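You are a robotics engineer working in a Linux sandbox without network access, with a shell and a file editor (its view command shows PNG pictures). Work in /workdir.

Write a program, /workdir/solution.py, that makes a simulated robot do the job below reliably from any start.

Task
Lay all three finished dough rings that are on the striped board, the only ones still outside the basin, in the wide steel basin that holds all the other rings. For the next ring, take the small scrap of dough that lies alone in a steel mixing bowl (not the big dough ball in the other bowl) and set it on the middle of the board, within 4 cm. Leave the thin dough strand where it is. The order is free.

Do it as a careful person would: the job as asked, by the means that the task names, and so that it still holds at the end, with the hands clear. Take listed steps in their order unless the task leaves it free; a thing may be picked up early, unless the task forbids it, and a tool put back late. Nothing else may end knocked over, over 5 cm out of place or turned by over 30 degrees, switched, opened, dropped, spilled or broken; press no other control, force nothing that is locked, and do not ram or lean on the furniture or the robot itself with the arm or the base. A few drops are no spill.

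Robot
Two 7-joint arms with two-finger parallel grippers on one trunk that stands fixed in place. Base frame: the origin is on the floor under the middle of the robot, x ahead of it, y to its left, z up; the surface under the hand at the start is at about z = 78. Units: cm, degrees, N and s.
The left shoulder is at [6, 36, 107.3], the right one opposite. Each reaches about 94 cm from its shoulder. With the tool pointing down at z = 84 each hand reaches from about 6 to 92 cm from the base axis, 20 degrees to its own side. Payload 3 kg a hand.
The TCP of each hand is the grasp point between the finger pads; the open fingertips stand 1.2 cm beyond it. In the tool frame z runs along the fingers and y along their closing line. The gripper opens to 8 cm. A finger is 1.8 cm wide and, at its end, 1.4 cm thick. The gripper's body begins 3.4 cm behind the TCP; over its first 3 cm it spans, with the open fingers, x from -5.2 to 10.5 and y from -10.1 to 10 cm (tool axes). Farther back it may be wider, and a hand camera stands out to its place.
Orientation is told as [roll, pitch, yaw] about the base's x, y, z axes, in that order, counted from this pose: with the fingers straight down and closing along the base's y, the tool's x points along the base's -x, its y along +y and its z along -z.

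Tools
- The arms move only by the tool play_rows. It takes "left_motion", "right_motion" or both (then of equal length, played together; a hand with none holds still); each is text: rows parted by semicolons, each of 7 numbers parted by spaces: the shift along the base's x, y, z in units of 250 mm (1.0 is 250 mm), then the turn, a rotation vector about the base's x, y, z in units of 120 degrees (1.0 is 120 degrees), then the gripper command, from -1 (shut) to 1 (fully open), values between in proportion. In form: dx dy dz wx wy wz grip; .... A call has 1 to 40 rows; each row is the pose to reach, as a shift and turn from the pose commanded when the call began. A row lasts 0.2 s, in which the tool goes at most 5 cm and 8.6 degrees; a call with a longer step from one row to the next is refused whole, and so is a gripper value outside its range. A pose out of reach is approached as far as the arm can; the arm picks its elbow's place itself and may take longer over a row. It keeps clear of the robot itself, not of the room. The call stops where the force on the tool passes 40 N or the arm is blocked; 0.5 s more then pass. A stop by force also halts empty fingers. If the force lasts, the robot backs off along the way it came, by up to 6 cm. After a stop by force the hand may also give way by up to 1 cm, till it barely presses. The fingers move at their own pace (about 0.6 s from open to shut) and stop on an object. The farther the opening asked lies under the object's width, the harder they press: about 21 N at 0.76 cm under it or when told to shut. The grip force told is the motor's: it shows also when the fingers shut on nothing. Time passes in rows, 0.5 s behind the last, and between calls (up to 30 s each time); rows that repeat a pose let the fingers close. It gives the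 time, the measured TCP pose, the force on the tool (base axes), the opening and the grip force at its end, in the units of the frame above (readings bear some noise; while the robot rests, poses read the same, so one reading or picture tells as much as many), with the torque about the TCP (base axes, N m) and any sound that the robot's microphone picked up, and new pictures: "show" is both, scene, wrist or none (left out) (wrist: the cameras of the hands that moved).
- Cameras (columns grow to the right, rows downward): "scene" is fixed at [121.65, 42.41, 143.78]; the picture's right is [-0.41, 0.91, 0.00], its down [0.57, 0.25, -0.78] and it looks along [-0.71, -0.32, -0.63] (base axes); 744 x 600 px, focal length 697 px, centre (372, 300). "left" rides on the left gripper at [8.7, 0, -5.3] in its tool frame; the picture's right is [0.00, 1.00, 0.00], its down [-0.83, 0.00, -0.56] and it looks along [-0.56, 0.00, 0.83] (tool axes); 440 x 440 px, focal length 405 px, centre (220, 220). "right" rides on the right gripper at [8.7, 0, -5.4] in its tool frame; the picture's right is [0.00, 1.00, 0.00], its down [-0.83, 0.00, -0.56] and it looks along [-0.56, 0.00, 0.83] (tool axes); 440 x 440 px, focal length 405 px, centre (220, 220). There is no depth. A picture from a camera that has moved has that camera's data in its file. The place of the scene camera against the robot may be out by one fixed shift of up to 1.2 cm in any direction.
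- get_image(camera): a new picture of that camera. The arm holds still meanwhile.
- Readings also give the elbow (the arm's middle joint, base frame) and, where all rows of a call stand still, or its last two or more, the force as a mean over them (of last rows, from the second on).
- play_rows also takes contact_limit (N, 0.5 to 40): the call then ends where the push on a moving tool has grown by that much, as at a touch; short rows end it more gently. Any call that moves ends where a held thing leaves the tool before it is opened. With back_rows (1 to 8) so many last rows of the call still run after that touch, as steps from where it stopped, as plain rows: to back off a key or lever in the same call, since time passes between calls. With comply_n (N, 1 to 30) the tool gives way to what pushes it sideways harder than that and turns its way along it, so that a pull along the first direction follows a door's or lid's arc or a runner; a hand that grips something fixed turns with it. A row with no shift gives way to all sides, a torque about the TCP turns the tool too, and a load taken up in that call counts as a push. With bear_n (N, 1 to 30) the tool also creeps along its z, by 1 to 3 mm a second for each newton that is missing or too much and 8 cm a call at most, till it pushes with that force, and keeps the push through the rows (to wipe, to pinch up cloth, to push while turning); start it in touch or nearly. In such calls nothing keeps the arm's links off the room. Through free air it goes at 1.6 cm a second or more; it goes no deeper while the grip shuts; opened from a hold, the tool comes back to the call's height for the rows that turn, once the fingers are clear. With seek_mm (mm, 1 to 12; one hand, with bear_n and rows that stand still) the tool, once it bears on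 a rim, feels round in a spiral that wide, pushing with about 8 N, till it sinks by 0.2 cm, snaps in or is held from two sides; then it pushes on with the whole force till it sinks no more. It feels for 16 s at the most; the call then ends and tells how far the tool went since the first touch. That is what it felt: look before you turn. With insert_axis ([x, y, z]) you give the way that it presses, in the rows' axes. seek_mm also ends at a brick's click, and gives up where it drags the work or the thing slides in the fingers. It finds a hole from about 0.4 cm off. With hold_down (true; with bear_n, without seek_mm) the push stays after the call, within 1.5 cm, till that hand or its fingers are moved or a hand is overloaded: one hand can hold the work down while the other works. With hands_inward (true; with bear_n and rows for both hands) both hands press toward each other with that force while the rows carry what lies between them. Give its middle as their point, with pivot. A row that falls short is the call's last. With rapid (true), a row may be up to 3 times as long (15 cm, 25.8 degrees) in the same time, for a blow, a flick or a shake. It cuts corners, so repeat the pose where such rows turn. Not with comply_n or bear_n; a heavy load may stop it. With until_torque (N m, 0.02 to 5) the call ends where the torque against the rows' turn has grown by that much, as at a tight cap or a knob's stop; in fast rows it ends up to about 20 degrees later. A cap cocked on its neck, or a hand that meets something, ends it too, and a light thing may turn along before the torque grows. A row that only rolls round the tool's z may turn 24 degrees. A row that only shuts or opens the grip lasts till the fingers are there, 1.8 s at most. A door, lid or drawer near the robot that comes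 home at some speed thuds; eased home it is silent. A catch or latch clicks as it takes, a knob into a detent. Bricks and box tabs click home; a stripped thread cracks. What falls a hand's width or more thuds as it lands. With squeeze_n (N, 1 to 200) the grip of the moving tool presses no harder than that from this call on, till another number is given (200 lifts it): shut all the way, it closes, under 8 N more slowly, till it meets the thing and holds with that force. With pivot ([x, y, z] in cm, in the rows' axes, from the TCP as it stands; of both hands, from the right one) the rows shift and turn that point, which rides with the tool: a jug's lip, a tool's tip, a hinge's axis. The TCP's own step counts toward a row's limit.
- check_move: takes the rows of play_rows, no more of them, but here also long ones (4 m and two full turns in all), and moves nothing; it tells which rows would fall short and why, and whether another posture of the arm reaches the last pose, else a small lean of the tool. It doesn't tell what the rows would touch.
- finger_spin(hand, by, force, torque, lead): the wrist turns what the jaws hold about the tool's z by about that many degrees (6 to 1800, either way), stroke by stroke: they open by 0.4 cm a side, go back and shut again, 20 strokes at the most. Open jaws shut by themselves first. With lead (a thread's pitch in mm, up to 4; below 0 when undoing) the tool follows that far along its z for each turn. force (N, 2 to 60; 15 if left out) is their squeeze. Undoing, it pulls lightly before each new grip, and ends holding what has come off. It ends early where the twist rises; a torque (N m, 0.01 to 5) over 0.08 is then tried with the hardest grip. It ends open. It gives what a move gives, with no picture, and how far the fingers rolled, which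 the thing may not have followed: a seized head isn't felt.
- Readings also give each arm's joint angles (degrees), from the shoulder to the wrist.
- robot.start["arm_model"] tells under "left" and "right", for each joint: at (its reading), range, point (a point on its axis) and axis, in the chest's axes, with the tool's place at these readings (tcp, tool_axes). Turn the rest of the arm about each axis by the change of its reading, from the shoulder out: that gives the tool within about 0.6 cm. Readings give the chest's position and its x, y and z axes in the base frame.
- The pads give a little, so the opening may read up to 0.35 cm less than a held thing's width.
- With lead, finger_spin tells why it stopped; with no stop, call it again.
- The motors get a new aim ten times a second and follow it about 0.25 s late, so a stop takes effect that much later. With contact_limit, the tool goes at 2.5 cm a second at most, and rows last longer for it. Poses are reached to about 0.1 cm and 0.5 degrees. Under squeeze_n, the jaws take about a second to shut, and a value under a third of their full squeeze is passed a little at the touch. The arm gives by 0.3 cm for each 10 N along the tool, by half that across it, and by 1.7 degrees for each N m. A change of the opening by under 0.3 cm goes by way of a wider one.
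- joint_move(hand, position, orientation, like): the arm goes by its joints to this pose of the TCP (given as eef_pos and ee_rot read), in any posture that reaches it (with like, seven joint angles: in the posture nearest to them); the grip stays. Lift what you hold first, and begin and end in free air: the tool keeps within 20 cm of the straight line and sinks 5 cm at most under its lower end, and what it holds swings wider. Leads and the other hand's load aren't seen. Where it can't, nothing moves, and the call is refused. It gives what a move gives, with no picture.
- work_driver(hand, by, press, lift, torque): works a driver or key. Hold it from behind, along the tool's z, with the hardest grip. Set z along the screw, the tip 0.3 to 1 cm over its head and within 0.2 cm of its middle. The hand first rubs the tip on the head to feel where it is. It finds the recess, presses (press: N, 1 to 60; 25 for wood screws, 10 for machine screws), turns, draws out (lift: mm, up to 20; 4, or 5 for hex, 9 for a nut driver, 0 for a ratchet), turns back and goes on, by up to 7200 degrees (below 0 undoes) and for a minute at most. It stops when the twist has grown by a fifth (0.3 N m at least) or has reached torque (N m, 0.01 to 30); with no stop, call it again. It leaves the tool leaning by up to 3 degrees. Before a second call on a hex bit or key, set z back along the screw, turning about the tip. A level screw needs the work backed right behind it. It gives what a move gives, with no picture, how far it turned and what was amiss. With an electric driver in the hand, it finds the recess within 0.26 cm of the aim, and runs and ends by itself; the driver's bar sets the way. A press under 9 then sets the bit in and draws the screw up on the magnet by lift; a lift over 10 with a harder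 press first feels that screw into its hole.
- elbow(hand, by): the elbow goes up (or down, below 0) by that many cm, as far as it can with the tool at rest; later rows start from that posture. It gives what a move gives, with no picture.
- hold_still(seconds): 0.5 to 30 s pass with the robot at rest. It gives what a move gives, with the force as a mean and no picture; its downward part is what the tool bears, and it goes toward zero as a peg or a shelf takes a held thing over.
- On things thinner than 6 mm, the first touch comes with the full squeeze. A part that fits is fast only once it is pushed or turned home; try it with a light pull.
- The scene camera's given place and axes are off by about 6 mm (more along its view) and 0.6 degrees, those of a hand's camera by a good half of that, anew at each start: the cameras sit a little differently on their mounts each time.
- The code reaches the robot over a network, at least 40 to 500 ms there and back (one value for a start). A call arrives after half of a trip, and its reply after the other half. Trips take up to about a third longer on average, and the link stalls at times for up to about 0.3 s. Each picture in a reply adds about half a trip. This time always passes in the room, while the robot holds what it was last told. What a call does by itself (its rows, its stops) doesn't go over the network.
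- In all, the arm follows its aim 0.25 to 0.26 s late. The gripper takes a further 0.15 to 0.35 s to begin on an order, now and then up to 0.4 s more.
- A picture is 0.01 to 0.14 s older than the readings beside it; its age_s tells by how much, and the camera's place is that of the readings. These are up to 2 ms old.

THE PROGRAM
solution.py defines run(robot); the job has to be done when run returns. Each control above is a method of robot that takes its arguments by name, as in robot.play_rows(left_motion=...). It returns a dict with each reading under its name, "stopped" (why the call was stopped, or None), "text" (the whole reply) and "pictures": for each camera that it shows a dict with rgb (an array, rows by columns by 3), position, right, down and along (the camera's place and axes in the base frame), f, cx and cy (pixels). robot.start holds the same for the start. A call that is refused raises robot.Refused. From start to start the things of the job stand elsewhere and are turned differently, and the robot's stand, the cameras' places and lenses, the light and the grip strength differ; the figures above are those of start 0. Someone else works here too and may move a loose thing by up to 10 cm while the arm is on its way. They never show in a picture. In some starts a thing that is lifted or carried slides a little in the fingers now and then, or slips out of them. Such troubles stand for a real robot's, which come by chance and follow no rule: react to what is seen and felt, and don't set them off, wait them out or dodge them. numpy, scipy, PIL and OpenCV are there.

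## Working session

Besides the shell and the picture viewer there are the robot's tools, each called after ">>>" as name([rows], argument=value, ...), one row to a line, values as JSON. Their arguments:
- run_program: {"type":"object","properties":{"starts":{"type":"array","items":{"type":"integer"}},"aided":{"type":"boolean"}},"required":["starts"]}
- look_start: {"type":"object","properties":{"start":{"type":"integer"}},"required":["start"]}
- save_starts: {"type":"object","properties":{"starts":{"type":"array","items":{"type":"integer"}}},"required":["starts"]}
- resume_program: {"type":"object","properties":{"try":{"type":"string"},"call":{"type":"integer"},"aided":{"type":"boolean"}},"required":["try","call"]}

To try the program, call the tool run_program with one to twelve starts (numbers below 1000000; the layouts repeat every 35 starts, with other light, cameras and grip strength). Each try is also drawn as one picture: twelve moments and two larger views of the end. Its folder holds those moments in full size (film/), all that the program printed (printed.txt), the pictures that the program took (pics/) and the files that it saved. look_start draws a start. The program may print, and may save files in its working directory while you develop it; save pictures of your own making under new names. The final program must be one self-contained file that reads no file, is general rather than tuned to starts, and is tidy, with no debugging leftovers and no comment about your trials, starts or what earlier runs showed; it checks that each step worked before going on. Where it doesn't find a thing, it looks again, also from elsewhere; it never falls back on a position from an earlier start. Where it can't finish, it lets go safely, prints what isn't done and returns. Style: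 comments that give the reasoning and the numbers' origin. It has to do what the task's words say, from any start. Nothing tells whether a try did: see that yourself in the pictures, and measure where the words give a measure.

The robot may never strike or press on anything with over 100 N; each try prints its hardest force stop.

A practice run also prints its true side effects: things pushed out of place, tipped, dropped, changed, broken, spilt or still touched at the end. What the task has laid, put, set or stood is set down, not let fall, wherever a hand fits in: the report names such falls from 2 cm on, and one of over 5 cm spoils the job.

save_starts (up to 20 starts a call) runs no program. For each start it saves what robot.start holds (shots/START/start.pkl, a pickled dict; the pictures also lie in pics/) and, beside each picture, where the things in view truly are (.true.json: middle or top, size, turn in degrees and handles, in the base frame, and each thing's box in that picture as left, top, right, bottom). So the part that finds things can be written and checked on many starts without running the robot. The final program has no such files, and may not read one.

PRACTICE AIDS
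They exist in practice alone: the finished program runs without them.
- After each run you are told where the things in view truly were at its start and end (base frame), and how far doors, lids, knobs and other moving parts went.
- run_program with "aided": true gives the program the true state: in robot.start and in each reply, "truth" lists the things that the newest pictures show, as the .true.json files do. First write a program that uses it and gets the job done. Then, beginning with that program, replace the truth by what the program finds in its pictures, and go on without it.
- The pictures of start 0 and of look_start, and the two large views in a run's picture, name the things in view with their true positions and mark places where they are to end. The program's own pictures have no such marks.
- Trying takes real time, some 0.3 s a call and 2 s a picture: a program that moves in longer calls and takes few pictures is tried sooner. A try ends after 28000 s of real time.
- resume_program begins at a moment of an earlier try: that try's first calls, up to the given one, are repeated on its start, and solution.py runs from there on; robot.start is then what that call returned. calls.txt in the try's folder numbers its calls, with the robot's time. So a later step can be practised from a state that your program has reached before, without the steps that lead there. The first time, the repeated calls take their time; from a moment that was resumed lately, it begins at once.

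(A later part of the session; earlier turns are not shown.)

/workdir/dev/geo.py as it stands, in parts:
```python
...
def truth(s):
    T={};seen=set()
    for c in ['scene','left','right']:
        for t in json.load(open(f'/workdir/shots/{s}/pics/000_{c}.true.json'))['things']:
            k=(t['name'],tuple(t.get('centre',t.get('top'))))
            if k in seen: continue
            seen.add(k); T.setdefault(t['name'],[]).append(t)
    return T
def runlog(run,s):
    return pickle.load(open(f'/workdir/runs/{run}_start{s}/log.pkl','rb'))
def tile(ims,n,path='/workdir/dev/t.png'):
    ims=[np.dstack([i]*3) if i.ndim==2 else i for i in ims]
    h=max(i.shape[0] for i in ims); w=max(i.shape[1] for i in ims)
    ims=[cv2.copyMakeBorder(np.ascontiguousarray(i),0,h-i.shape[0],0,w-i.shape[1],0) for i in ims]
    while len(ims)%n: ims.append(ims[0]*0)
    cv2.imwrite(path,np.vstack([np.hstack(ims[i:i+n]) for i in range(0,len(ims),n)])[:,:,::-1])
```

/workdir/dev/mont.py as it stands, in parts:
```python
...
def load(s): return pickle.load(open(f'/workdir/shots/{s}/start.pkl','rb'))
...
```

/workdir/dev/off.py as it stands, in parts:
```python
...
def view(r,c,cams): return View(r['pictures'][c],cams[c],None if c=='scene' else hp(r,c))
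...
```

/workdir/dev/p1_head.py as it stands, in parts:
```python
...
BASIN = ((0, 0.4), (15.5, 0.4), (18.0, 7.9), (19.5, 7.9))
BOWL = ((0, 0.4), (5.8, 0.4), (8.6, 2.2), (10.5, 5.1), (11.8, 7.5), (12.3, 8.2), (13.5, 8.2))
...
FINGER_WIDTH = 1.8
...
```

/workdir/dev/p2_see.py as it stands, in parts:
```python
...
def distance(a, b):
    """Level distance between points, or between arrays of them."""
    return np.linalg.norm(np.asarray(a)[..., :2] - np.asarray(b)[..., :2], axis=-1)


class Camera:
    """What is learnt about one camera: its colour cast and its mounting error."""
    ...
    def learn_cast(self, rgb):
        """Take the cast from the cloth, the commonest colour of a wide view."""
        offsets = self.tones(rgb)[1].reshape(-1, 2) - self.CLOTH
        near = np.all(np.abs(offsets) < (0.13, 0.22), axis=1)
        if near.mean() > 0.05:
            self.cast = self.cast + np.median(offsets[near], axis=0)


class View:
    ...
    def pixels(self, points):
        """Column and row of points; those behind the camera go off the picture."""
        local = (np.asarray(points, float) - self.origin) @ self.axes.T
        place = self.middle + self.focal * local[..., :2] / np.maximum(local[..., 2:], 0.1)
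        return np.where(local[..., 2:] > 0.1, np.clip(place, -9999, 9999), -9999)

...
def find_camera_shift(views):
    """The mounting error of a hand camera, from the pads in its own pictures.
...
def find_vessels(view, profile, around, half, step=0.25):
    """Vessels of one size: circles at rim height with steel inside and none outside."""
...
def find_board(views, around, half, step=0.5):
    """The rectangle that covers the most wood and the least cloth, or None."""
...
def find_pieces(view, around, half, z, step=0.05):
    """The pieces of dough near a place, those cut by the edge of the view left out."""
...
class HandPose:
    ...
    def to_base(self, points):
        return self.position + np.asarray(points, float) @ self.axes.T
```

```bash
cd /workdir; ls; ls dev runs; cat dev/p1_head.py; cat dev/p2_see.py
```

```text
dev
pics
runs
shots
solution.py
start0
dev:
base.py
geo.py
m_left_0.png
m_scene_0.png
m_scene_12.png
m_scene_24.png
mont.py
off.py
p1_head.py
p2_see.py
sheet.py
t.png
t1.py
tab.py

runs:
003_start0
004_start0
005_start1
005_start2
005_start3
005_start4
005_start5
005_start6
005_start7
005_start8
006_start4
006_start5
006_start8
007_start10
007_start3
007_start4
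007_start5
007_start8
007_start9
008_start3
"""Lay the three dough rings from the striped board in the basin with the other
rings, then set the dough scrap from its mixing bowl on the middle of the board.

Dough is plastic and gives way to about a newton. So the jaws are never shut on
it: they go to an opening a few millimetres under the width measured in the hand
camera, and pictures rather than forces tell whether a piece is held or laid.

Units are cm, degrees and N; places are in the base frame unless said otherwise.
"""
from dataclasses import dataclass

import cv2
import numpy as np
from scipy import ndimage, signal
from scipy.spatial.transform import Rotation

# ---------------------------------------------------------------- the things
# The table's height is the task's. It serves for looking only: every height
# that a grasp or a release depends on is found by touch.
TABLE = 78.0
RING_COUNT = 3

# Sizes of the things, as measured on them.
BOARD_SIZE = (30.0, 21.0)
BOARD_TOP = TABLE + 1.6
RING_HEIGHT = 0.45   # the thickness of its strand; a ring is about 2.4 across
SCRAP_HEIGHT = 1.8   # a scrap is about 3.5 by 2.4

# A steel vessel's inside as (radius, height over the table): from the middle of
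# its floor to the floor's edge, up the wall and out to the edge of the rim.
BASIN = ((0, 0.4), (15.5, 0.4), (18.0, 7.9), (19.5, 7.9))
BOWL = ((0, 0.4), (5.8, 0.4), (8.6, 2.2), (10.5, 5.1), (11.8, 7.5), (12.3, 8.2), (13.5, 8.2))

# ----------------------------------------------------------------- the robot
SHOULDERS = {"left": np.array([6.0, 36.0]), "right": np.array([6.0, -36.0])}
REACH = 80.0             # level reach from the shoulder with the tool down (task's figures)
TIP = 1.2                # the fingertips stand this far beyond the TCP
FINGER_WIDTH = 1.8
FINGER_THICKNESS = 1.4
TOOL_DOWN = Rotation.from_euler("y", 180, degrees=True)   # the tool's axes at ee_rot 0


# ==================================================================== seeing
def level_grid(centre, half, step, z):
    """Points of a level square; the array's rows run along x, its columns along y."""
    ticks = np.arange(-round(half / step), round(half / step) + 1) * step
    x, y = np.meshgrid(centre[0] + ticks, centre[1] + ticks, indexing="ij")
    return np.dstack([x, y, np.full_like(x, z)])


def distance(a, b):
    """Level distance between points, or between arrays of them."""
    return np.linalg.norm(np.asarray(a)[..., :2] - np.asarray(b)[..., :2], axis=-1)


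class Camera:
    """What is learnt about one camera: its colour cast and its mounting error."""

    # Colours are judged by log(R/G), "red", and log(G/B), "yellow", which shade
    # and exposure leave alone. The tablecloth is the colour reference.
    CLOTH = np.array([0.06, 0.62])

    def __init__(self):
        self.cast = np.zeros(2)
        self.shift = np.zeros(3)   # true minus given place, in the camera's own axes

    def tones(self, rgb):
        """Per pixel: log brightness, and (red, yellow) without the cast."""
        # The blur calms the grain and the 6 keeps the ratios of dark pixels tame.
        logs = np.log(cv2.GaussianBlur(rgb.astype(np.float32), (0, 0), 0.7) + 6)
        return logs.mean(axis=2), (-np.diff(logs, axis=2) - self.cast).astype(np.float32)

    def learn_cast(self, rgb):
        """Take the cast from the cloth, the commonest colour of a wide view."""
        offsets = self.tones(rgb)[1].reshape(-1, 2) - self.CLOTH
        near = np.all(np.abs(offsets) < (0.13, 0.22), axis=1)
        if near.mean() > 0.05:
            self.cast = self.cast + np.median(offsets[near], axis=0)


class View:
    """One picture, sorted into materials, with the geometry to measure in it."""

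    def __init__(self, picture, camera, hand=None):
        self.axes = np.array([picture["right"], picture["down"], picture["along"]], float)
        self.origin = np.array(picture["position"], float) + camera.shift @ self.axes
        self.focal = picture["f"]
        self.middle = np.array([picture["cx"], picture["cy"]]) - 0.5
        self.hand = hand

        rgb = picture["rgb"]
        self.brightness, colour = camera.tones(rgb)
        red, yellow = colour[..., 0], colour[..., 1]
        # Yellow is about 0 on steel, under 0.65 on wood, 0.45 to 0.85 on the cloth
        # and over 1 on dough; red is under 0.15 on the cloth and over 0.17 on wood.
        # Where green is burnt out, dough reads paler than it is.
        burnt = rgb[..., 1] > 235
        self.dough = ((yellow > 0.95) | (burnt & (yellow > 0.7))) & (red < 0.3)
        self.wood = (red > 0.17) & (yellow > 0.08) & ~self.dough
        self.cloth = (red < 0.15) & (yellow > 0.3)
        self.steel = (yellow < 0.25) & ~self.wood
        self.seen = np.ones(red.shape, np.uint8)
        if hand is not None:
            self._hide_fingers()

    def _hide_fingers(self):
        """Mark the pixels that the hand's own fingers cover."""
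        inner = self.hand.opening / 2
        for side in (-1, 1):
            # A finger, with a small margin; towards its root it spreads outwards.
            corners = [(x, side * (inner + y), z) for x in (-1.0, 1.0)
                       for y, z in ((0, TIP + 0.1), (1.6, TIP + 0.1), (0, -3.0), (4.0, -3.0))]
            outline = self.pixels(self.hand.to_base(corners)).round().astype(np.int32)
            cv2.fillConvexPoly(self.seen, cv2.convexHull(outline), 0)

    def pixels(self, points):
        """Column and row of points; those behind the camera go off the picture."""
        local = (np.asarray(points, float) - self.origin) @ self.axes.T
        place = self.middle + self.focal * local[..., :2] / np.maximum(local[..., 2:], 0.1)
        return np.where(local[..., 2:] > 0.1, np.clip(place, -9999, 9999), -9999)

    def sample(self, image, points):
        """An image's values at a 2-D array of points; 0 outside the picture."""
        return cv2.remap(image.astype(np.float32), self.pixels(points).astype(np.float32),
                         None, cv2.INTER_LINEAR)

    def evidence(self, material, against, points):
        """+1 where the points show one material, -1 where the other, 0 otherwise."""
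        return self.sample((material.astype(np.float32) - against) * self.seen, points)

    def crossing(self, points, z):
        """Where the lines of sight to the points pass the height z."""
        rays = np.asarray(points, float) - self.origin
        return self.origin + rays * (z - self.origin[2]) / rays[..., 2:]

    def dough_between_fingers(self):
        """Share of the gap between the fingertips that shows dough."""
        half = self.hand.opening / 2 - 0.1
        x, y = np.meshgrid(np.linspace(-1.1, 1.1, 20), np.linspace(-half, half, 30))
        gap = np.dstack([x, y, np.full_like(x, TIP - 0.3)])
        return float(self.sample(self.dough, self.hand.to_base(gap)).mean())


def find_camera_shift(views):
    """The mounting error of a hand camera, from the pads in its own pictures.

    The face of a pad is a black rectangle, with a pale metal strip on its outer
    side and the pale finger behind it. The shift that puts the most contrast on
    these edges makes the camera true where it matters: at the fingertips.
    """
    # Pairs of (dark, pale) points 0.05 cm either side of an edge, given as the
    # distance from the gripping face and the tool's z.
    outer, front, back, gap = 0.98, 1.17, -0.3, 0.05
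    pairs = [((outer - gap, z), (outer + gap, z)) for z in np.linspace(-0.1, 1.0, 6)]
    pairs += [((y, front - gap), (y, front + gap)) for y in np.linspace(0.2, 0.8, 4)]
    pairs += [((y, back + gap), (y, back - gap)) for y in (0.7, 0.85)]

    def contrast(shifts):
        total = 0
        for view in views:
            marks = view.hand.to_base([(FINGER_WIDTH / 2, side * (view.hand.opening / 2 + y), z)
                                       for side in (-1, 1) for pair in pairs for y, z in pair])
            values = view.sample(view.brightness, marks[None] - (shifts @ view.axes)[:, None])
            total = total + np.clip(values[:, 1::2] - values[:, ::2], -0.3, 1.0).mean(axis=1)
        return total / len(views)

    # A coarse search over four times the stated error, then a fine one round its best.
    best = np.zeros(3)
    for spans, steps in (((1.0, 1.0, 1.5), (0.07, 0.07, 0.15)), ((0.12, 0.12, 0.3), (0.015, 0.015, 0.05))):
        ticks = [np.arange(-span, span + step / 2, step) for span, step in zip(spans, steps)]
        shifts = best + np.stack(np.meshgrid(*ticks), axis=-1).reshape(-1, 3)
        scores = contrast(shifts)
        # The edges are blurred, so the score has a flat top: take its middle.
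        top = shifts[scores > scores.max() - 0.02]
        best = top[np.linalg.norm(top - shifts[scores.argmax()], axis=1) < 0.4].mean(axis=0)
    return best if scores.max() > 0.3 else None


@dataclass
class Vessel:
    profile: tuple       # BASIN or BOWL
    centre: np.ndarray
    fit: float           # how well a rim was seen there, 0 to 1
    dough: float         # cm2 of dough seen on its floor

    @property
    def radius(self):
        return self.profile[-1][0]

    @property
    def rim(self):
        return TABLE + self.profile[-1][1]

    def height(self, points):
        """Height of the steel, or beside it the table, under the points."""
        radii, heights = zip(*self.profile)
        return TABLE + np.interp(distance(points, self.centre), radii, heights, right=0)

    def clearance(self, points):
        """Distance of points from the steel; below 0 for those in or under it."""
        outline = np.array(self.profile + ((self.radius, 0),))
        section = np.stack([distance(points, self.centre), points[..., 2] - TABLE], axis=-1)
        gaps = []
        for start, end in zip(outline, outline[1:]):
            edge = end - start
            along = np.clip((section - start) @ edge / (edge @ edge), 0, 1)
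            gaps.append(np.linalg.norm(section - start - along[..., None] * edge, axis=-1))
        return np.min(gaps, axis=0) * np.where(points[..., 2] < self.height(points), -1, 1)


def find_vessels(view, profile, around, half, step=0.25):
    """Vessels of one size: circles at rim height with steel inside and none outside."""
    radius, depth = profile[-1]
    band = 1.3   # the width of a rim
    reach = distance(level_grid((0, 0), radius + band, step, 0), (0, 0))
    kernel = (np.abs(reach - radius) < band) * np.clip((radius - reach) / step, -1, 1)
    # The rim is rolled, so its outline lies a little under its top.
    points = level_grid(around, half + radius + band, step, TABLE + depth - 0.3)
    match = signal.fftconvolve(view.evidence(view.steel, ~view.steel, points), kernel, "same")
    shown = signal.fftconvolve(view.sample(view.seen, points), np.abs(kernel), "same")
    # The added fifth of a circle keeps a short arc from passing for a rim.
    fit = match / (shown + 0.2 * np.abs(kernel).sum())
    peaks = (fit == ndimage.maximum_filter(fit, int(radius / step))) & (fit > 0.4)
    vessels = []
    for centre, quality in zip(points[peaks][:, :2], fit[peaks]):
        floor = level_grid(centre, profile[1][0], 0.2, TABLE + 1.0)
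        inside = ((distance(floor, centre) < profile[1][0])
                  & (distance(view.crossing(floor, TABLE + depth), centre) < radius - band))
        dough = view.sample(view.dough, floor)[inside].sum() * 0.2 ** 2
        vessels.append(Vessel(profile, centre, float(quality), float(dough)))
    return vessels


@dataclass
class Board:
    centre: np.ndarray
    yaw: float           # direction of its long side
    fit: float           # share of it that was seen as wood

    def covers(self, points, margin=0.0):
        """Whether the points lie over the board, grown by the margin."""
        cos, sin = np.cos(np.radians(self.yaw)), np.sin(np.radians(self.yaw))
        local = (np.asarray(points)[..., :2] - self.centre) @ [[cos, -sin], [sin, cos]]
        return np.all(np.abs(local) <= np.array(BOARD_SIZE) / 2 + margin, axis=-1)


def find_board(views, around, half, step=0.5):
    """The rectangle that covers the most wood and the least cloth, or None."""
    corner = np.hypot(*BOARD_SIZE) / 2
    points = level_grid(around, half + corner, step, BOARD_TOP)
    evidence = sum(view.evidence(view.wood, view.cloth & ~view.dough, points) for view in views)
    patch = level_grid((0, 0), corner, step, 0)
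    best = None
    for yaw in range(0, 180, 3):
        kernel = Board(np.zeros(2), yaw, 0).covers(patch).astype(np.float32)
        fit = signal.fftconvolve(evidence, kernel / kernel.sum(), "same")
        if best is None or fit.max() > best.fit:
            best = Board(points[fit > fit.max() - 0.003][:, :2].mean(axis=0), yaw, float(fit.max()))
    return best if best.fit > 0.3 else None


class Piece:
    """A piece of dough, as the points that it covers at half its height."""

    def __init__(self, points, step, holed):
        self.points = points[:, :2]
        self.holed = holed
        self.area = len(points) * step ** 2
        angles = np.radians(np.arange(0, 180, 10))
        directions = np.array([np.cos(angles), np.sin(angles)])
        spread = self.points @ directions
        low, high = spread.min(axis=0), spread.max(axis=0)
        self.length = float((high - low).max())
        # The point midway between the outline's extremes, in all directions at once.
        self.centre = np.linalg.lstsq(directions.T, (low + high) / 2, rcond=None)[0]

    def span(self, direction):
        """The middle and the width of the piece along a level direction."""
        spread = self.points @ direction[:2]
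        return (spread.min() + spread.max()) / 2, spread.max() - spread.min()

    @property
    def is_ring(self):
        # A ring covers about 3 cm2; one that is bent or seen aslant may show no hole.
        return 1.7 < self.length < 3.8 and 1.2 < self.area < (5.5 if self.holed else 4.0)

    @property
    def is_scrap(self):
        # The scrap covers about 6 cm2, the big ball over ten times that.
        return not self.holed and 2.2 < self.length < 6.5 and 4.0 <= self.area < 16


def find_pieces(view, around, half, z, step=0.05):
    """The pieces of dough near a place, those cut by the edge of the view left out."""
    points = level_grid(around, half, step, z)
    dough = (view.sample(view.dough, points) > 0.5).astype(np.uint8)
    dough = cv2.morphologyEx(dough, cv2.MORPH_OPEN, np.ones((3, 3), np.uint8))
    cut = ~ndimage.binary_erosion(view.sample(np.ones_like(view.seen), points) > 0.99, iterations=2)
    blobs, _ = ndimage.label(dough)
    pieces = []
    for number, box in enumerate(ndimage.find_objects(blobs), start=1):
        blob = blobs[box] == number
        if blob.sum() * step ** 2 < 0.3:
            continue
        # A ring's hole is about 1.6 cm2; smaller gaps are creases or glints.
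        gaps, count = ndimage.label(ndimage.binary_fill_holes(blob) & ~blob)
        holes = [gaps == i for i in range(1, count + 1) if 0.4 < (gaps == i).sum() * step ** 2 < 3.0]
        whole = Piece(points[box][blob], step, bool(holes))
        if holes and not whole.is_ring:
            # Rings that touch other dough are told apart by their holes.
            for hole in holes:
                ring = blob & (ndimage.distance_transform_edt(~hole) * step < RING_HEIGHT + 0.1)
                if not cut[box][ring].any():
                    pieces.append(Piece(points[box][ring], step, True))
        elif not cut[box][blob].any():
            pieces.append(whole)
    return pieces


def dough_points(view, around, half, z, step=0.1):
    """All the points near a place that show dough."""
    points = level_grid(around, half, step, z)
    return points[ndimage.binary_opening(view.sample(view.dough, points) > 0.5)][:, :2]


@dataclass
class HandPose:
    position: np.ndarray
    axes: np.ndarray     # the tool's x, y and z as columns
    opening: float

    def to_base(self, points):
        return self.position + np.asarray(points, float) @ self.axes.T
```

```bash
cd /workdir/dev; cat off.py; echo ------; cat geo.py; echo ------; cat t1.py; echo ------; cat base.py; echo -----; cat sheet.py; echo ----; cat ../solution.py
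```

```text
import sys,time; sys.path.insert(0,'/workdir/dev')
from geo import *
exec(open('/workdir/dev/p1_head.py').read()+open('/workdir/dev/p2_see.py').read())
np.set_printoptions(precision=2,suppress=True,linewidth=200)
def hp(r,h): return HandPose(np.array(r[h+'_eef_pos']),(Rotation.from_euler('xyz',r[h+'_ee_rot'],degrees=True)*TOOL_DOWN).as_matrix(),r[h+'_opening'])
def view(r,c,cams): return View(r['pictures'][c],cams[c],None if c=='scene' else hp(r,c))
def paint(v):
    im=np.zeros(v.seen.shape+(3,),'u1'); im[v.steel]=(90,90,160); im[v.cloth]=(0,110,0); im[v.wood]=(150,50,30); im[v.dough]=(255,255,0); im[v.seen==0]//=3; return im
------
import json,pickle,numpy as np,cv2
def loadpic(d,name):
    p=json.load(open(f'{d}/pics/{name}.json'))
    p={k:(np.array(v) if isinstance(v,list) else v) for k,v in p.items()}
    p['rgb']=cv2.imread(f'{d}/pics/{name}.png')[:,:,::-1].copy(); return p
def proj(p,P):
    P=np.asarray(P,float)-p['position']; w=P@p['along']
    return p['cx']-.5+p['f']*(P@p['right'])/w, p['cy']-.5+p['f']*(P@p['down'])/w
def ortho(p,z,x0,x1,y0,y1,k):
    xs=np.arange(x0,x1-1e-6,1/k); ys=np.arange(y0,y1-1e-6,1/k)
    X,Y=np.meshgrid(xs,ys,indexing='ij')
    u,v=proj(p,np.stack([X,Y,np.full_like(X,z)],-1))
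    return cv2.remap(p['rgb'],u.astype('f4'),v.astype('f4'),cv2.INTER_LINEAR)
def truth(s):
    T={};seen=set()
    for c in ['scene','left','right']:
        for t in json.load(open(f'/workdir/shots/{s}/pics/000_{c}.true.json'))['things']:
            k=(t['name'],tuple(t.get('centre',t.get('top'))))
            if k in seen: continue
            seen.add(k); T.setdefault(t['name'],[]).append(t)
    return T
def runlog(run,s):
    return pickle.load(open(f'/workdir/runs/{run}_start{s}/log.pkl','rb'))
def tile(ims,n,path='/workdir/dev/t.png'):
    ims=[np.dstack([i]*3) if i.ndim==2 else i for i in ims]
    h=max(i.shape[0] for i in ims); w=max(i.shape[1] for i in ims)
    ims=[cv2.copyMakeBorder(np.ascontiguousarray(i),0,h-i.shape[0],0,w-i.shape[1],0) for i in ims]
    while len(ims)%n: ims.append(ims[0]*0)
    cv2.imwrite(path,np.vstack([np.hstack(ims[i:i+n]) for i in range(0,len(ims),n)])[:,:,::-1])
------
from off import *
E=[]
for s in range(1,9):
    L=runlog('005',s); r=dict(L[::-1])['survey']; cams={c:Camera() for c in('scene','left','right')}
    for c in cams: cams[c].learn_cast(r['pictures'][c]['rgb'])
    t=time.time()
    sh={h:find_camera_shift([view(r,h,cams)]) for h in('left','right')}
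    alt={h:[find_camera_shift([view(q,h,cams)]) for t_,q in L if h in q['pictures'] and t_ in('ring_high','bowl_high','end')] for h in sh}
    print(s,[cams[c].cast for c in cams],sh,'spread',[np.abs(np.array([a for a in alt[h] if a is not None])-sh[h]).max(0) for h in sh],[sum(a is None for a in alt[h]) for h in sh])
    for h in sh: cams[h].shift=sh[h]
    for tag,q in L:
        if tag in('ring_high','ring_low','scrap_high','scrap_low'):
            h='right' if 'ring' in tag else 'left'; v=view(q,h,cams); e=v.hand.position
            t=min([t for t in q['truth'] if t['name']==('dough ring' if 'ring' in tag else 'dough scrap')],key=lambda t:distance(t['centre'],e))
            P=find_pieces(v,e,4,79.83 if 'ring' in tag else 79.3)
            if not P: print(tag,'none'); continue
            p=min(P,key=lambda p:distance(p.centre,e))
            E.append((tag,*(p.centre-t['centre'][:2]),p.span(v.hand.axes[:,1])[1],p.area,p.length,p.holed,p.is_ring,p.is_scrap))
for tag in('ring_high','ring_low','scrap_high','scrap_low'):
    a=np.array([e[1:] for e in E if e[0]==tag],float)
    if 'ring' in tag:
        for i in range(3): print(tag,i,a[i::3].mean(0),a[i::3].std(0))
    else: print(tag,a.mean(0),a.std(0))
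------
import numpy as np, cv2, pickle
from scipy.spatial.transform import Rotation as Rot

def rpy(r=0,p=0,y=0): return Rot.from_euler('xyz',[r,p,y],degrees=True)
class Arm:
    def __init__(s,robot,name,st):
        s.robot,s.name,s.st=robot,name,st; s.grip=1.0
    @property
    def pos(s): return np.array(s.st['last'][s.name+'_eef_pos'])
    @property
    def rot(s): return rpy(*s.st['last'][s.name+'_ee_rot'])
    def rows(s,pos,rot,grip,step,hold=0):
        d=np.array(pos,float)-s.pos; w=(rot*s.rot.inv()).as_rotvec(degrees=True)
        n=int(max(1,np.ceil(np.linalg.norm(d)/step),np.ceil(np.linalg.norm(w)/8)))
        fr=[(i+1)/n for i in range(n)]+[1]*hold
        return '; '.join(' '.join(f'{v:.5f}' for v in [*(d*f/25),*(w*f/120),grip]) for f in fr)
    def go(s,pos=None,rot=None,opening=None,step=4,hold=0,tag='',**kw):
        if opening is not None: s.grip=opening/4-1
        pos=s.pos if pos is None else pos; rot=s.rot if rot is None else rot
        r=s.robot.play_rows(**{s.name+'_motion':s.rows(pos,rot,s.grip,step,hold)},**kw)
        s.st['last']=r; n=s.name
        log(tag,n,'t',r['clock'],'aim',np.round(pos,2),'at',r[n+'_eef_pos'],r[n+'_ee_rot'],'F',r[n+'_contact_force'],'T',r[n+'_wrist_torque'],'op',r[n+'_opening'],r[n+'_gripper_force'],'stop',r['stopped'])
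        return r
def log(*a):
    with open('log.txt','a') as f: print(*a,file=f)
-----
import sys,glob,cv2,numpy as np,os
d=sys.argv[1]; pat=sys.argv[2] if len(sys.argv)>2 else 'left,right'; n=int(sys.argv[3]) if len(sys.argv)>3 else 6; sz=int(sys.argv[4]) if len(sys.argv)>4 else 300
lo=int(sys.argv[5]) if len(sys.argv)>5 else 1; hi=int(sys.argv[6]) if len(sys.argv)>6 else 9999
fs=sorted(f for f in glob.glob(d+'/pics/*.png') if any(p in os.path.basename(f) for p in pat.split(',')) and lo<=int(os.path.basename(f).split('_')[0])<=hi)
ims=[]
for f in fs:
    im=cv2.imread(f); im=cv2.resize(im,(sz,int(sz*im.shape[0]/im.shape[1])),interpolation=cv2.INTER_AREA); im=cv2.copyMakeBorder(im,0,sz-im.shape[0],0,0,0) if 'left' in pat or 'right' in pat else im
    cv2.putText(im,os.path.basename(f)[:-4],(3,14),0,0.5,(0,0,255),1); ims.append(im)
while len(ims)%n: ims.append(ims[0]*0)
cv2.imwrite('/workdir/dev/t.png',np.vstack([np.hstack(ims[i:i+n]) for i in range(0,len(ims),n)]))
----
import numpy as np, cv2, pickle
from scipy.spatial.transform import Rotation as Rot

def rpy(r=0,p=0,y=0): return Rot.from_euler('xyz',[r,p,y],degrees=True)
class Arm:
    def __init__(s,robot,name,st):
        s.robot,s.name,s.st=robot,name,st; s.grip=1.0
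    @property
    def pos(s): return np.array(s.st['last'][s.name+'_eef_pos'])
    @property
    def rot(s): return rpy(*s.st['last'][s.name+'_ee_rot'])
    def rows(s,pos,rot,grip,step,hold=0):
        d=np.array(pos,float)-s.pos; w=(rot*s.rot.inv()).as_rotvec(degrees=True)
        n=int(max(1,np.ceil(np.linalg.norm(d)/step),np.ceil(np.linalg.norm(w)/8)))
        fr=[(i+1)/n for i in range(n)]+[1]*hold
        return '; '.join(' '.join(f'{v:.5f}' for v in [*(d*f/25),*(w*f/120),grip]) for f in fr)
    def go(s,pos=None,rot=None,opening=None,step=4,hold=0,tag='',**kw):
        if opening is not None: s.grip=opening/4-1
        pos=s.pos if pos is None else pos; rot=s.rot if rot is None else rot
        r=s.robot.play_rows(**{s.name+'_motion':s.rows(pos,rot,s.grip,step,hold)},**kw)
        s.st['last']=r; n=s.name
        log(tag,n,'t',r['clock'],'aim',np.round(pos,2),'at',r[n+'_eef_pos'],r[n+'_ee_rot'],'F',r[n+'_contact_force'],'T',r[n+'_wrist_torque'],'op',r[n+'_opening'],r[n+'_gripper_force'],'stop',r['stopped'])
        return r
def log(*a):
    with open('log.txt','a') as f: print(*a,file=f)
def run(robot):
    st={'last':robot.start}
    L,R=Arm(robot,'left',st),Arm(robot,'right',st)
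    R.go([35,-40,115])
    log(robot.check_move(left_motion='2 0 -0.8 0 0 0 0'))
    scrap=np.array([t for t in robot.start['truth'] if t['name']=='dough scrap'][0]['centre'])
    c=scrap[:2]-[.2,.1]
    def bowl():
        r=robot.get_image(camera='scene')
        return min([np.array(t['centre'][:2]) for t in r['truth'] if t['name']=='steel mixing bowl'] or [c*0],key=lambda b:np.linalg.norm(b-c))
    L.go([*c,92],rpy(),opening=8)
    for d in ([0,1.5],[0,3],[0,-1.5],[0,-3],[-1.5,0],[-3,0],[-4.5,0],[2,0],[3.5,0],[5,0],[6.5,0]):
        L.go([*(c+d),92],opening=7,hold=1)
        L.go([*(c+d),88.5],hold=1)
        r=L.go([*(c+d),80.0],step=.3,contact_limit=1.5)
        log('RES',d,np.round(L.pos-[*c,0],2),r['stopped'] is not None)
        L.go([*(c+d),92])
    log('RES',bowl(),c)
```

View /workdir/start0/pics/000_scene.png

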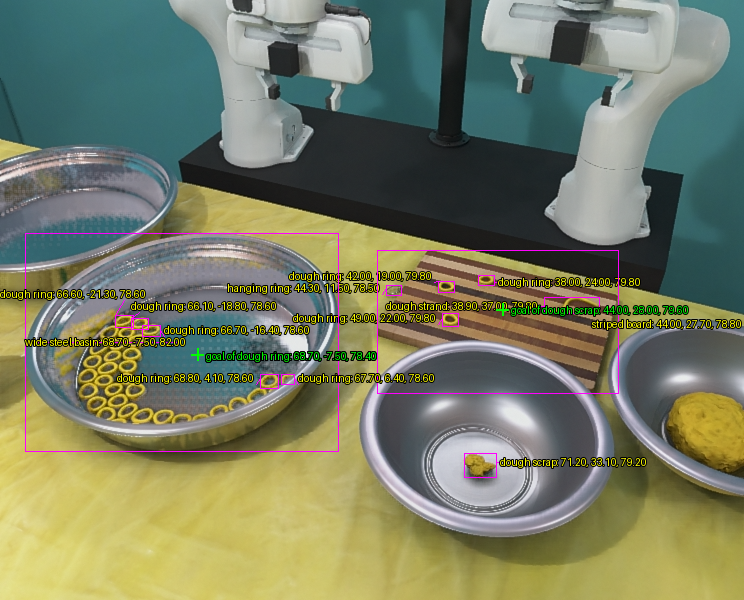

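```bash
cd /workdir/dev; ls ../runs/005_start1 ../runs/005_start1/pics | head -80; python3 sheet.py ../runs/005_start1 left,right 6 260 1 30
```

```text
../runs/005_start1:
calls.txt
film
film.png
log.pkl
pics
printed.txt
solution.py

../runs/005_start1/pics:
000_left.json
000_left.png
000_right.json
000_right.png
000_scene.json
000_scene.png
003_left.json
003_left.png
003_right.json
003_right.png
003_scene.json
003_scene.png
005_right.json
005_right.png
009_right.json
009_right.png
013_right.json
013_right.png
015_right.json
015_right.png
018_right.json
018_right.png
020_right.json
020_right.png
022_right.json
022_right.png
026_right.json
026_right.png
030_right.json
030_right.png
032_right.json
032_right.png
035_right.json
035_right.png
037_right.json
037_right.png
038_right.json
038_right.png
042_right.json
042_right.png
046_right.json
046_right.png
048_right.json
048_right.png
051_right.json
051_right.png
053_right.json
053_right.png
056_left.json
056_left.png
058_left.json
058_left.png
062_left.json
062_left.png
064_left.json
064_left.png
065_left.json
065_left.png
072_left.json
072_left.png
072_scene.json
072_scene.png
```

View /workdir/dev/t.png

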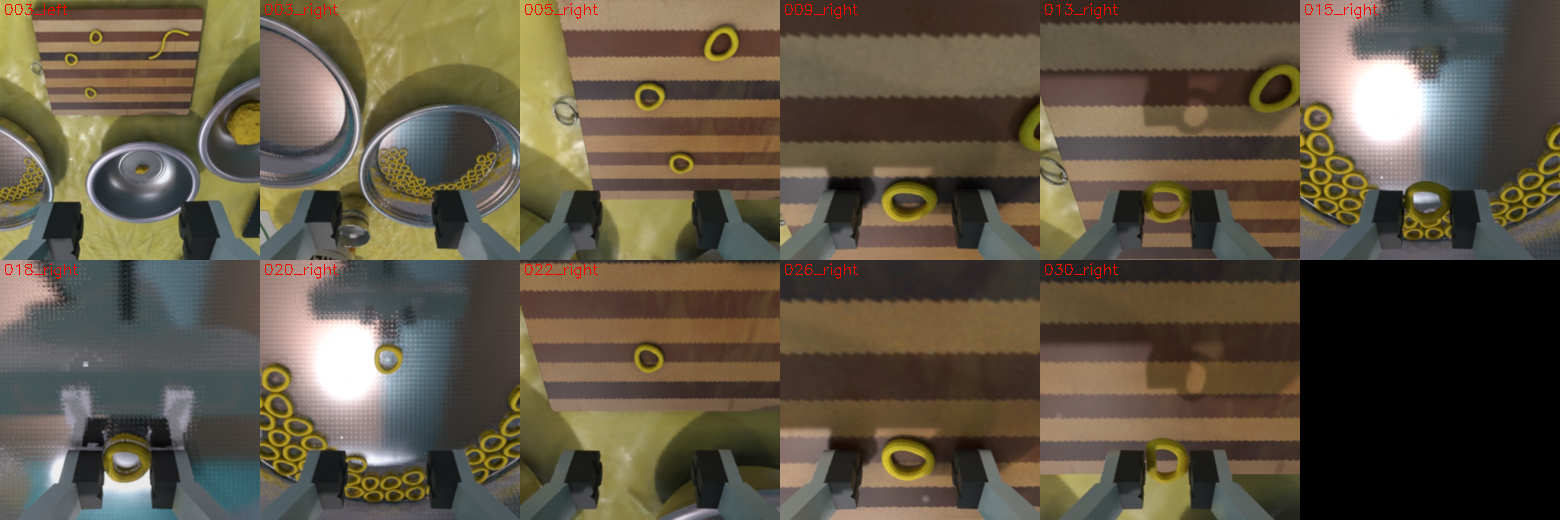

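```bash
cd /workdir/dev; cat > t2.py <<'EOF'
from off import *
from scipy.optimize import least_squares
D=[]
for s in range(1,9):
    L=runlog('005',s); r=dict(L[::-1])['survey']; cams={c:Camera() for c in('scene','left','right')}
    for c in cams: cams[c].learn_cast(r['pictures'][c]['rgb'])
    h='right'
    sh=find_camera_shift([view(r,h,cams)]); sh0=find_camera_shift([view(L[0][1],h,cams)]); cams[h].shift=sh
    obs=[]
    for tag,q in L:
        if tag in('ring_high','ring_low','ring_lift') and h in q['pictures']:
            v=view(q,h,cams)
            for t in q['truth']:
                if t['name']=='dough ring' and abs(t['centre'][2]-79.8)<.15:
                    P=[p for p in find_pieces(v,t['centre'],3,79.83) if p.is_ring and distance(p.centre,t['centre'])<1]
                    if P: obs.append((v,np.array([*t['centre'][:2],79.83]),v.pixels([*P[0].centre,79.83])))
    def res(x):
        o=[]
        for v,T,px in obs:
            l=Rotation.from_rotvec(x[3:]).apply((T-v.origin)@v.axes.T-x[:3])
            o+=list((v.middle+v.focal*l[:2]/l[2]-px)*l[2]/v.focal)
        return np.array(o+list(x[3:]*2))
    f=least_squares(res,np.zeros(6)); D.append(f.x)
    print(s,len(obs),sh,sh0,'extra',f.x[:3],np.degrees(f.x[3:]),'rms',f.fun.std().round(3),'total',sh+f.x[:3])
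print(np.mean(D,0),np.std(D,0))
q=[q for t,q in L if t=='ring_low'][0]; print(q['right_eef_pos'],q['right_opening'])
v=view(q,'right',cams); im=cv2.resize(q['pictures']['right']['rgb'],None,fx=3,fy=3,interpolation=cv2.INTER_CUBIC)
for sd in(-1,1):
    o=v.hand.opening/2
    px=v.pixels(v.hand.to_base([(.9,sd*(o+y),z) for y,z in((0,1.17),(.98,1.17),(.98,-.3),(0,-.3))]))
    cv2.polylines(im,[((px+.5)*3-.5).round().astype('i4')],True,(255,0,0),1)
cs,_=cv2.findContours(cv2.resize(v.dough.astype('u1'),None,fx=3,fy=3,interpolation=0),cv2.RETR_LIST,1); cv2.drawContours(im,cs,-1,(0,255,255),1)
tile([(255*(im[800:]/255.)**.6).astype('u1')],1)
EOF
python3 t2.py
```

```text
1 8 [ 0.18  0.42 -0.2 ] [ 0.2   0.44 -0.23] extra [-0.05  0.13 -0.09] [ 0.29 -0.13 -0.22] rms 0.009 total [ 0.13  0.55 -0.29]
2 8 [-0.33 -0.22 -0.2 ] [-0.32 -0.17 -0.11] extra [-0.03  0.16 -0.08] [ 0.08 -0.13  0.19] rms 0.009 total [-0.37 -0.05 -0.28]
3 8 [ 0.17 -0.15 -1.52] [ 0.2  -0.14 -1.45] extra [-0.04  0.13 -0.13] [ 0.29 -0.09  0.04] rms 0.01 total [ 0.13 -0.02 -1.66]
4 8 [ 0.01 -0.2   0.19] [-0.16 -0.34 -0.21] extra [-0.02  0.08 -0.2 ] [0.27 0.23 0.13] rms 0.012 total [-0.01 -0.12 -0.02]
5 8 [ 0.26  0.13 -0.13] [0.37 0.2  0.09] extra [-0.11  0.26 -0.1 ] [-0.33 -0.4  -0.01] rms 0.017 total [ 0.15  0.4  -0.23]
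6 8 [ 0.12 -0.38 -0.13] [ 0.12 -0.34 -0.1 ] extra [-0.11  0.16 -0.1 ] [ 0.1  -0.25  0.18] rms 0.012 total [ 0.01 -0.22 -0.23]
7 10 [-0.25 -0.25 -0.2 ] [-0.28 -0.24 -0.33] extra [-0.1   0.16 -0.13] [ 0.16 -0.24 -0.07] rms 0.016 total [-0.34 -0.09 -0.33]
8 8 [-0.22 -0.24  1.03] None extra [-0.03  0.18 -0.11] [ 0.12 -0.01  0.22] rms 0.012 total [-0.25 -0.06  0.92]
[-0.06  0.16 -0.12  0.   -0.    0.  ] [0.04 0.05 0.04 0.   0.   0.  ]
[41.91, 19.06, 80.81] 4.0
```

View /workdir/dev/t.png

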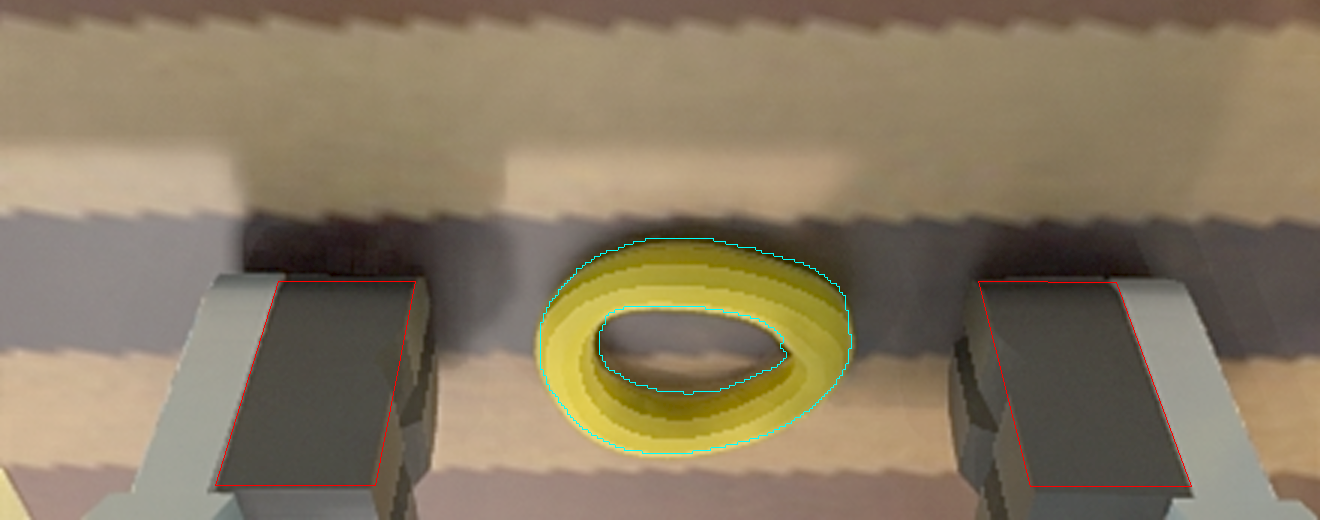

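```bash
cd /workdir/dev; python3 - <<'EOF'
s=open('p2_see.py').read()
s=s.replace("outer, front, back, gap = 0.98, 1.17, -0.3, 0.05","face, outer, front, back, gap = 0.85, 0.98, 1.0, -0.47, 0.05")
s=s.replace("for z in np.linspace(-0.1, 1.0, 6)]","for z in np.linspace(-0.3, 0.8, 6)]")
s=s.replace("[(FINGER_WIDTH / 2, side * (view.hand.opening / 2 + y), z)","[(face, side * (view.hand.opening / 2 + y), z)")
s=s.replace("((1.0, 1.0, 1.5), (0.07, 0.07, 0.15))","((1.0, 1.0, 2.1), (0.07, 0.07, 0.15))")
s=s.replace("""        self.holed = holed
""","""        self.step = step
        self.holed = holed
""")
s=s.replace("return (spread.min() + spread.max()) / 2, spread.max() - spread.min()","return (spread.min() + spread.max()) / 2, spread.max() - spread.min() + self.step")
open('p2_see.py','w').write(s)
EOF
python3 t1.py; python3 t2.py | tail -3
cat > t3.py <<'EOF'
from off import *
import pickle
# scene-only detection on the saved starts
for s in range(40):
    st=pickle.load(open(f'/workdir/shots/{s}/start.pkl','rb')); T=truth(s)
    cams={c:Camera() for c in('scene','left','right')}
    cams['scene'].learn_cast(st['pictures']['scene']['rgb'])
    v=view(st,'scene',cams); t=time.time()
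    out=[s,cams['scene'].cast]
    for prof,name in((BASIN,'wide steel basin'),(BOWL,'steel mixing bowl')):
        for V in find_vessels(v,prof,(55,0),60,0.5):
            e=min([distance(V.centre,x['centre']) for x in T.get(name,[])] or [99])
            out.append(f"{name[:4]}({V.centre[0]:.0f},{V.centre[1]:.0f}) f{V.fit:.2f} d{V.dough:.0f} e{e:.1f}")
    B=find_board([v],(50,0),50,1.0)
    out.append('board none' if B is None else f"board e{distance(B.centre,T['striped board'][0]['centre']):.1f} y{B.yaw} f{B.fit:.2f}")
    print(*out,f'{time.time()-t:.1f}s')
EOF
python3 t3.py
```

```text
1 [array([0.03, 0.01]), array([-0.02, -0.06]), array([ 0.01, -0.04])] {'left': array([-0.07,  0.18,  0.39]), 'right': array([ 0.18,  0.56, -0.29])} spread [array([0.01, 0.01, 0.02]), array([0.03, 0.02, 0.03])] [0, 0]
scrap_low none
2 [array([-0.01, -0.06]), array([-0.02, -0.06]), array([-0.  , -0.06])] {'left': array([ 0.15, -0.11, -0.99]), 'right': array([-0.34, -0.08, -0.31])} spread [array([0.02, 0.02, 0.05]), array([0.07, 0.03, 0.16])] [0, 0]
3 [array([0.02, 0.02]), array([0.07, 0.  ]), array([0.05, 0.01])] {'left': array([-0.21,  0.26, -0.98]), 'right': array([ 0.17, -0.01, -1.63])} spread [array([0.01, 0.  , 0.05]), array([0.02, 0.04, 0.07])] [0, 0]
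4 [array([0.01, 0.05]), array([0.04, 0.03]), array([0.02, 0.02])] {'left': array([-0.05,  0.17, -0.07]), 'right': array([ 0.01, -0.06,  0.08])} spread [array([0.02, 0.03, 0.02]), array([0.01, 0.03, 0.1 ])] [0, 0]
5 [array([-0.01, -0.05]), array([-0.02, -0.07]), array([-0.06, -0.11])] {'left': array([ 0.11,  0.09, -0.3 ]), 'right': array([ 0.27,  0.27, -0.24])} spread [array([0.04, 0.01, 0.02]), array([0.02, 0.03, 0.01])] [0, 0]
6 [array([0.02, 0.02]), array([ 0.02, -0.02]), array([ 0.02, -0.01])] {'left': array([-0.06,  0.33,  0.06]), 'right': array([ 0.12, -0.24, -0.24])} spread [array([0.01, 0.02, 0.01]), array([0.03, 0.03, 0.06])] [0, 0]
7 [array([-0.03, -0.05]), array([-0.04, -0.04]), array([-0.01, -0.02])] {'left': array([ 0.32, -0.09, -0.  ]), 'right': array([-0.25, -0.11, -0.3 ])} spread [array([0.04, 0.03, 0.  ]), array([0.04, 0.03, 0.08])] [0, 0]
scrap_low none
8 [array([0.03, 0.05]), array([0.05, 0.03]), array([ 0.05, -0.  ])] {'left': array([ 0.18, -0.09,  0.95]), 'right': array([-0.22, -0.1 ,  0.92])} spread [array([0.01, 0.03, 0.07]), array([0.04, 0.02, 0.03])] [0, 0]
scrap_low none
ring_high 0 [-0.07  0.02  2.32  2.69  2.42  1.    1.    0.  ] [0.03 0.03 0.02 0.06 0.02 0.   0.   0.  ]
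ring_high 1 [-0.09  0.03  2.3   2.84  2.5   1.    1.    0.  ] [0.04 0.05 0.03 0.05 0.02 0.   0.   0.  ]
ring_high 2 [-0.07  0.01  2.28  2.65  2.44  1.    1.    0.  ] [0.03 0.03 0.02 0.07 0.02 0.   0.   0.  ]
ring_low 0 [-0.08  0.04  2.31  3.51  2.64  1.    1.    0.  ] [0.03 0.02 0.02 0.15 0.03 0.   0.   0.  ]
ring_low 1 [-0.07  0.04  2.27  3.48  2.75  1.    1.    0.  ] [0.02 0.02 0.03 0.17 0.05 0.   0.   0.  ]
ring_low 2 [-0.07  0.02  2.26  3.28  2.65  1.    1.    0.  ] [0.02 0.02 0.03 0.1  0.05 0.   0.   0.  ]
scrap_high [ 0.1  -0.03  2.32  5.73  3.68  0.    0.    1.  ] [0.06 0.09 0.03 0.1  0.04 0.   0.   0.  ]
scrap_low [ 0.09 -0.13  2.33  7.64  4.61  0.    0.    1.  ] [0.05 0.05 0.02 0.17 0.07 0.   0.   0.  ]
8 8 [-0.22 -0.1   0.92] None extra [-0.03  0.03 -0.01] [0.15 0.   0.21] rms 0.011 total [-0.25 -0.07  0.92]
[-0.06  0.02 -0.01  0.   -0.    0.  ] [0.04 0.04 0.03 0.   0.   0.  ]
[41.91, 19.06, 80.81] 4.0Traceback (most recent call last):
  File "/workdir/dev/t3.py", line 15, in <module>
    out.append('board none' if B is None else f"board e{distance(B.centre,T['striped board'][0]['centre']):.1f} y{B.yaw} f{B.fit:.2f}")
                                                                          ~~~~~~~~~~~~~~~~~~~~~^^^^^^^^^^
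KeyError: 'centre'
```

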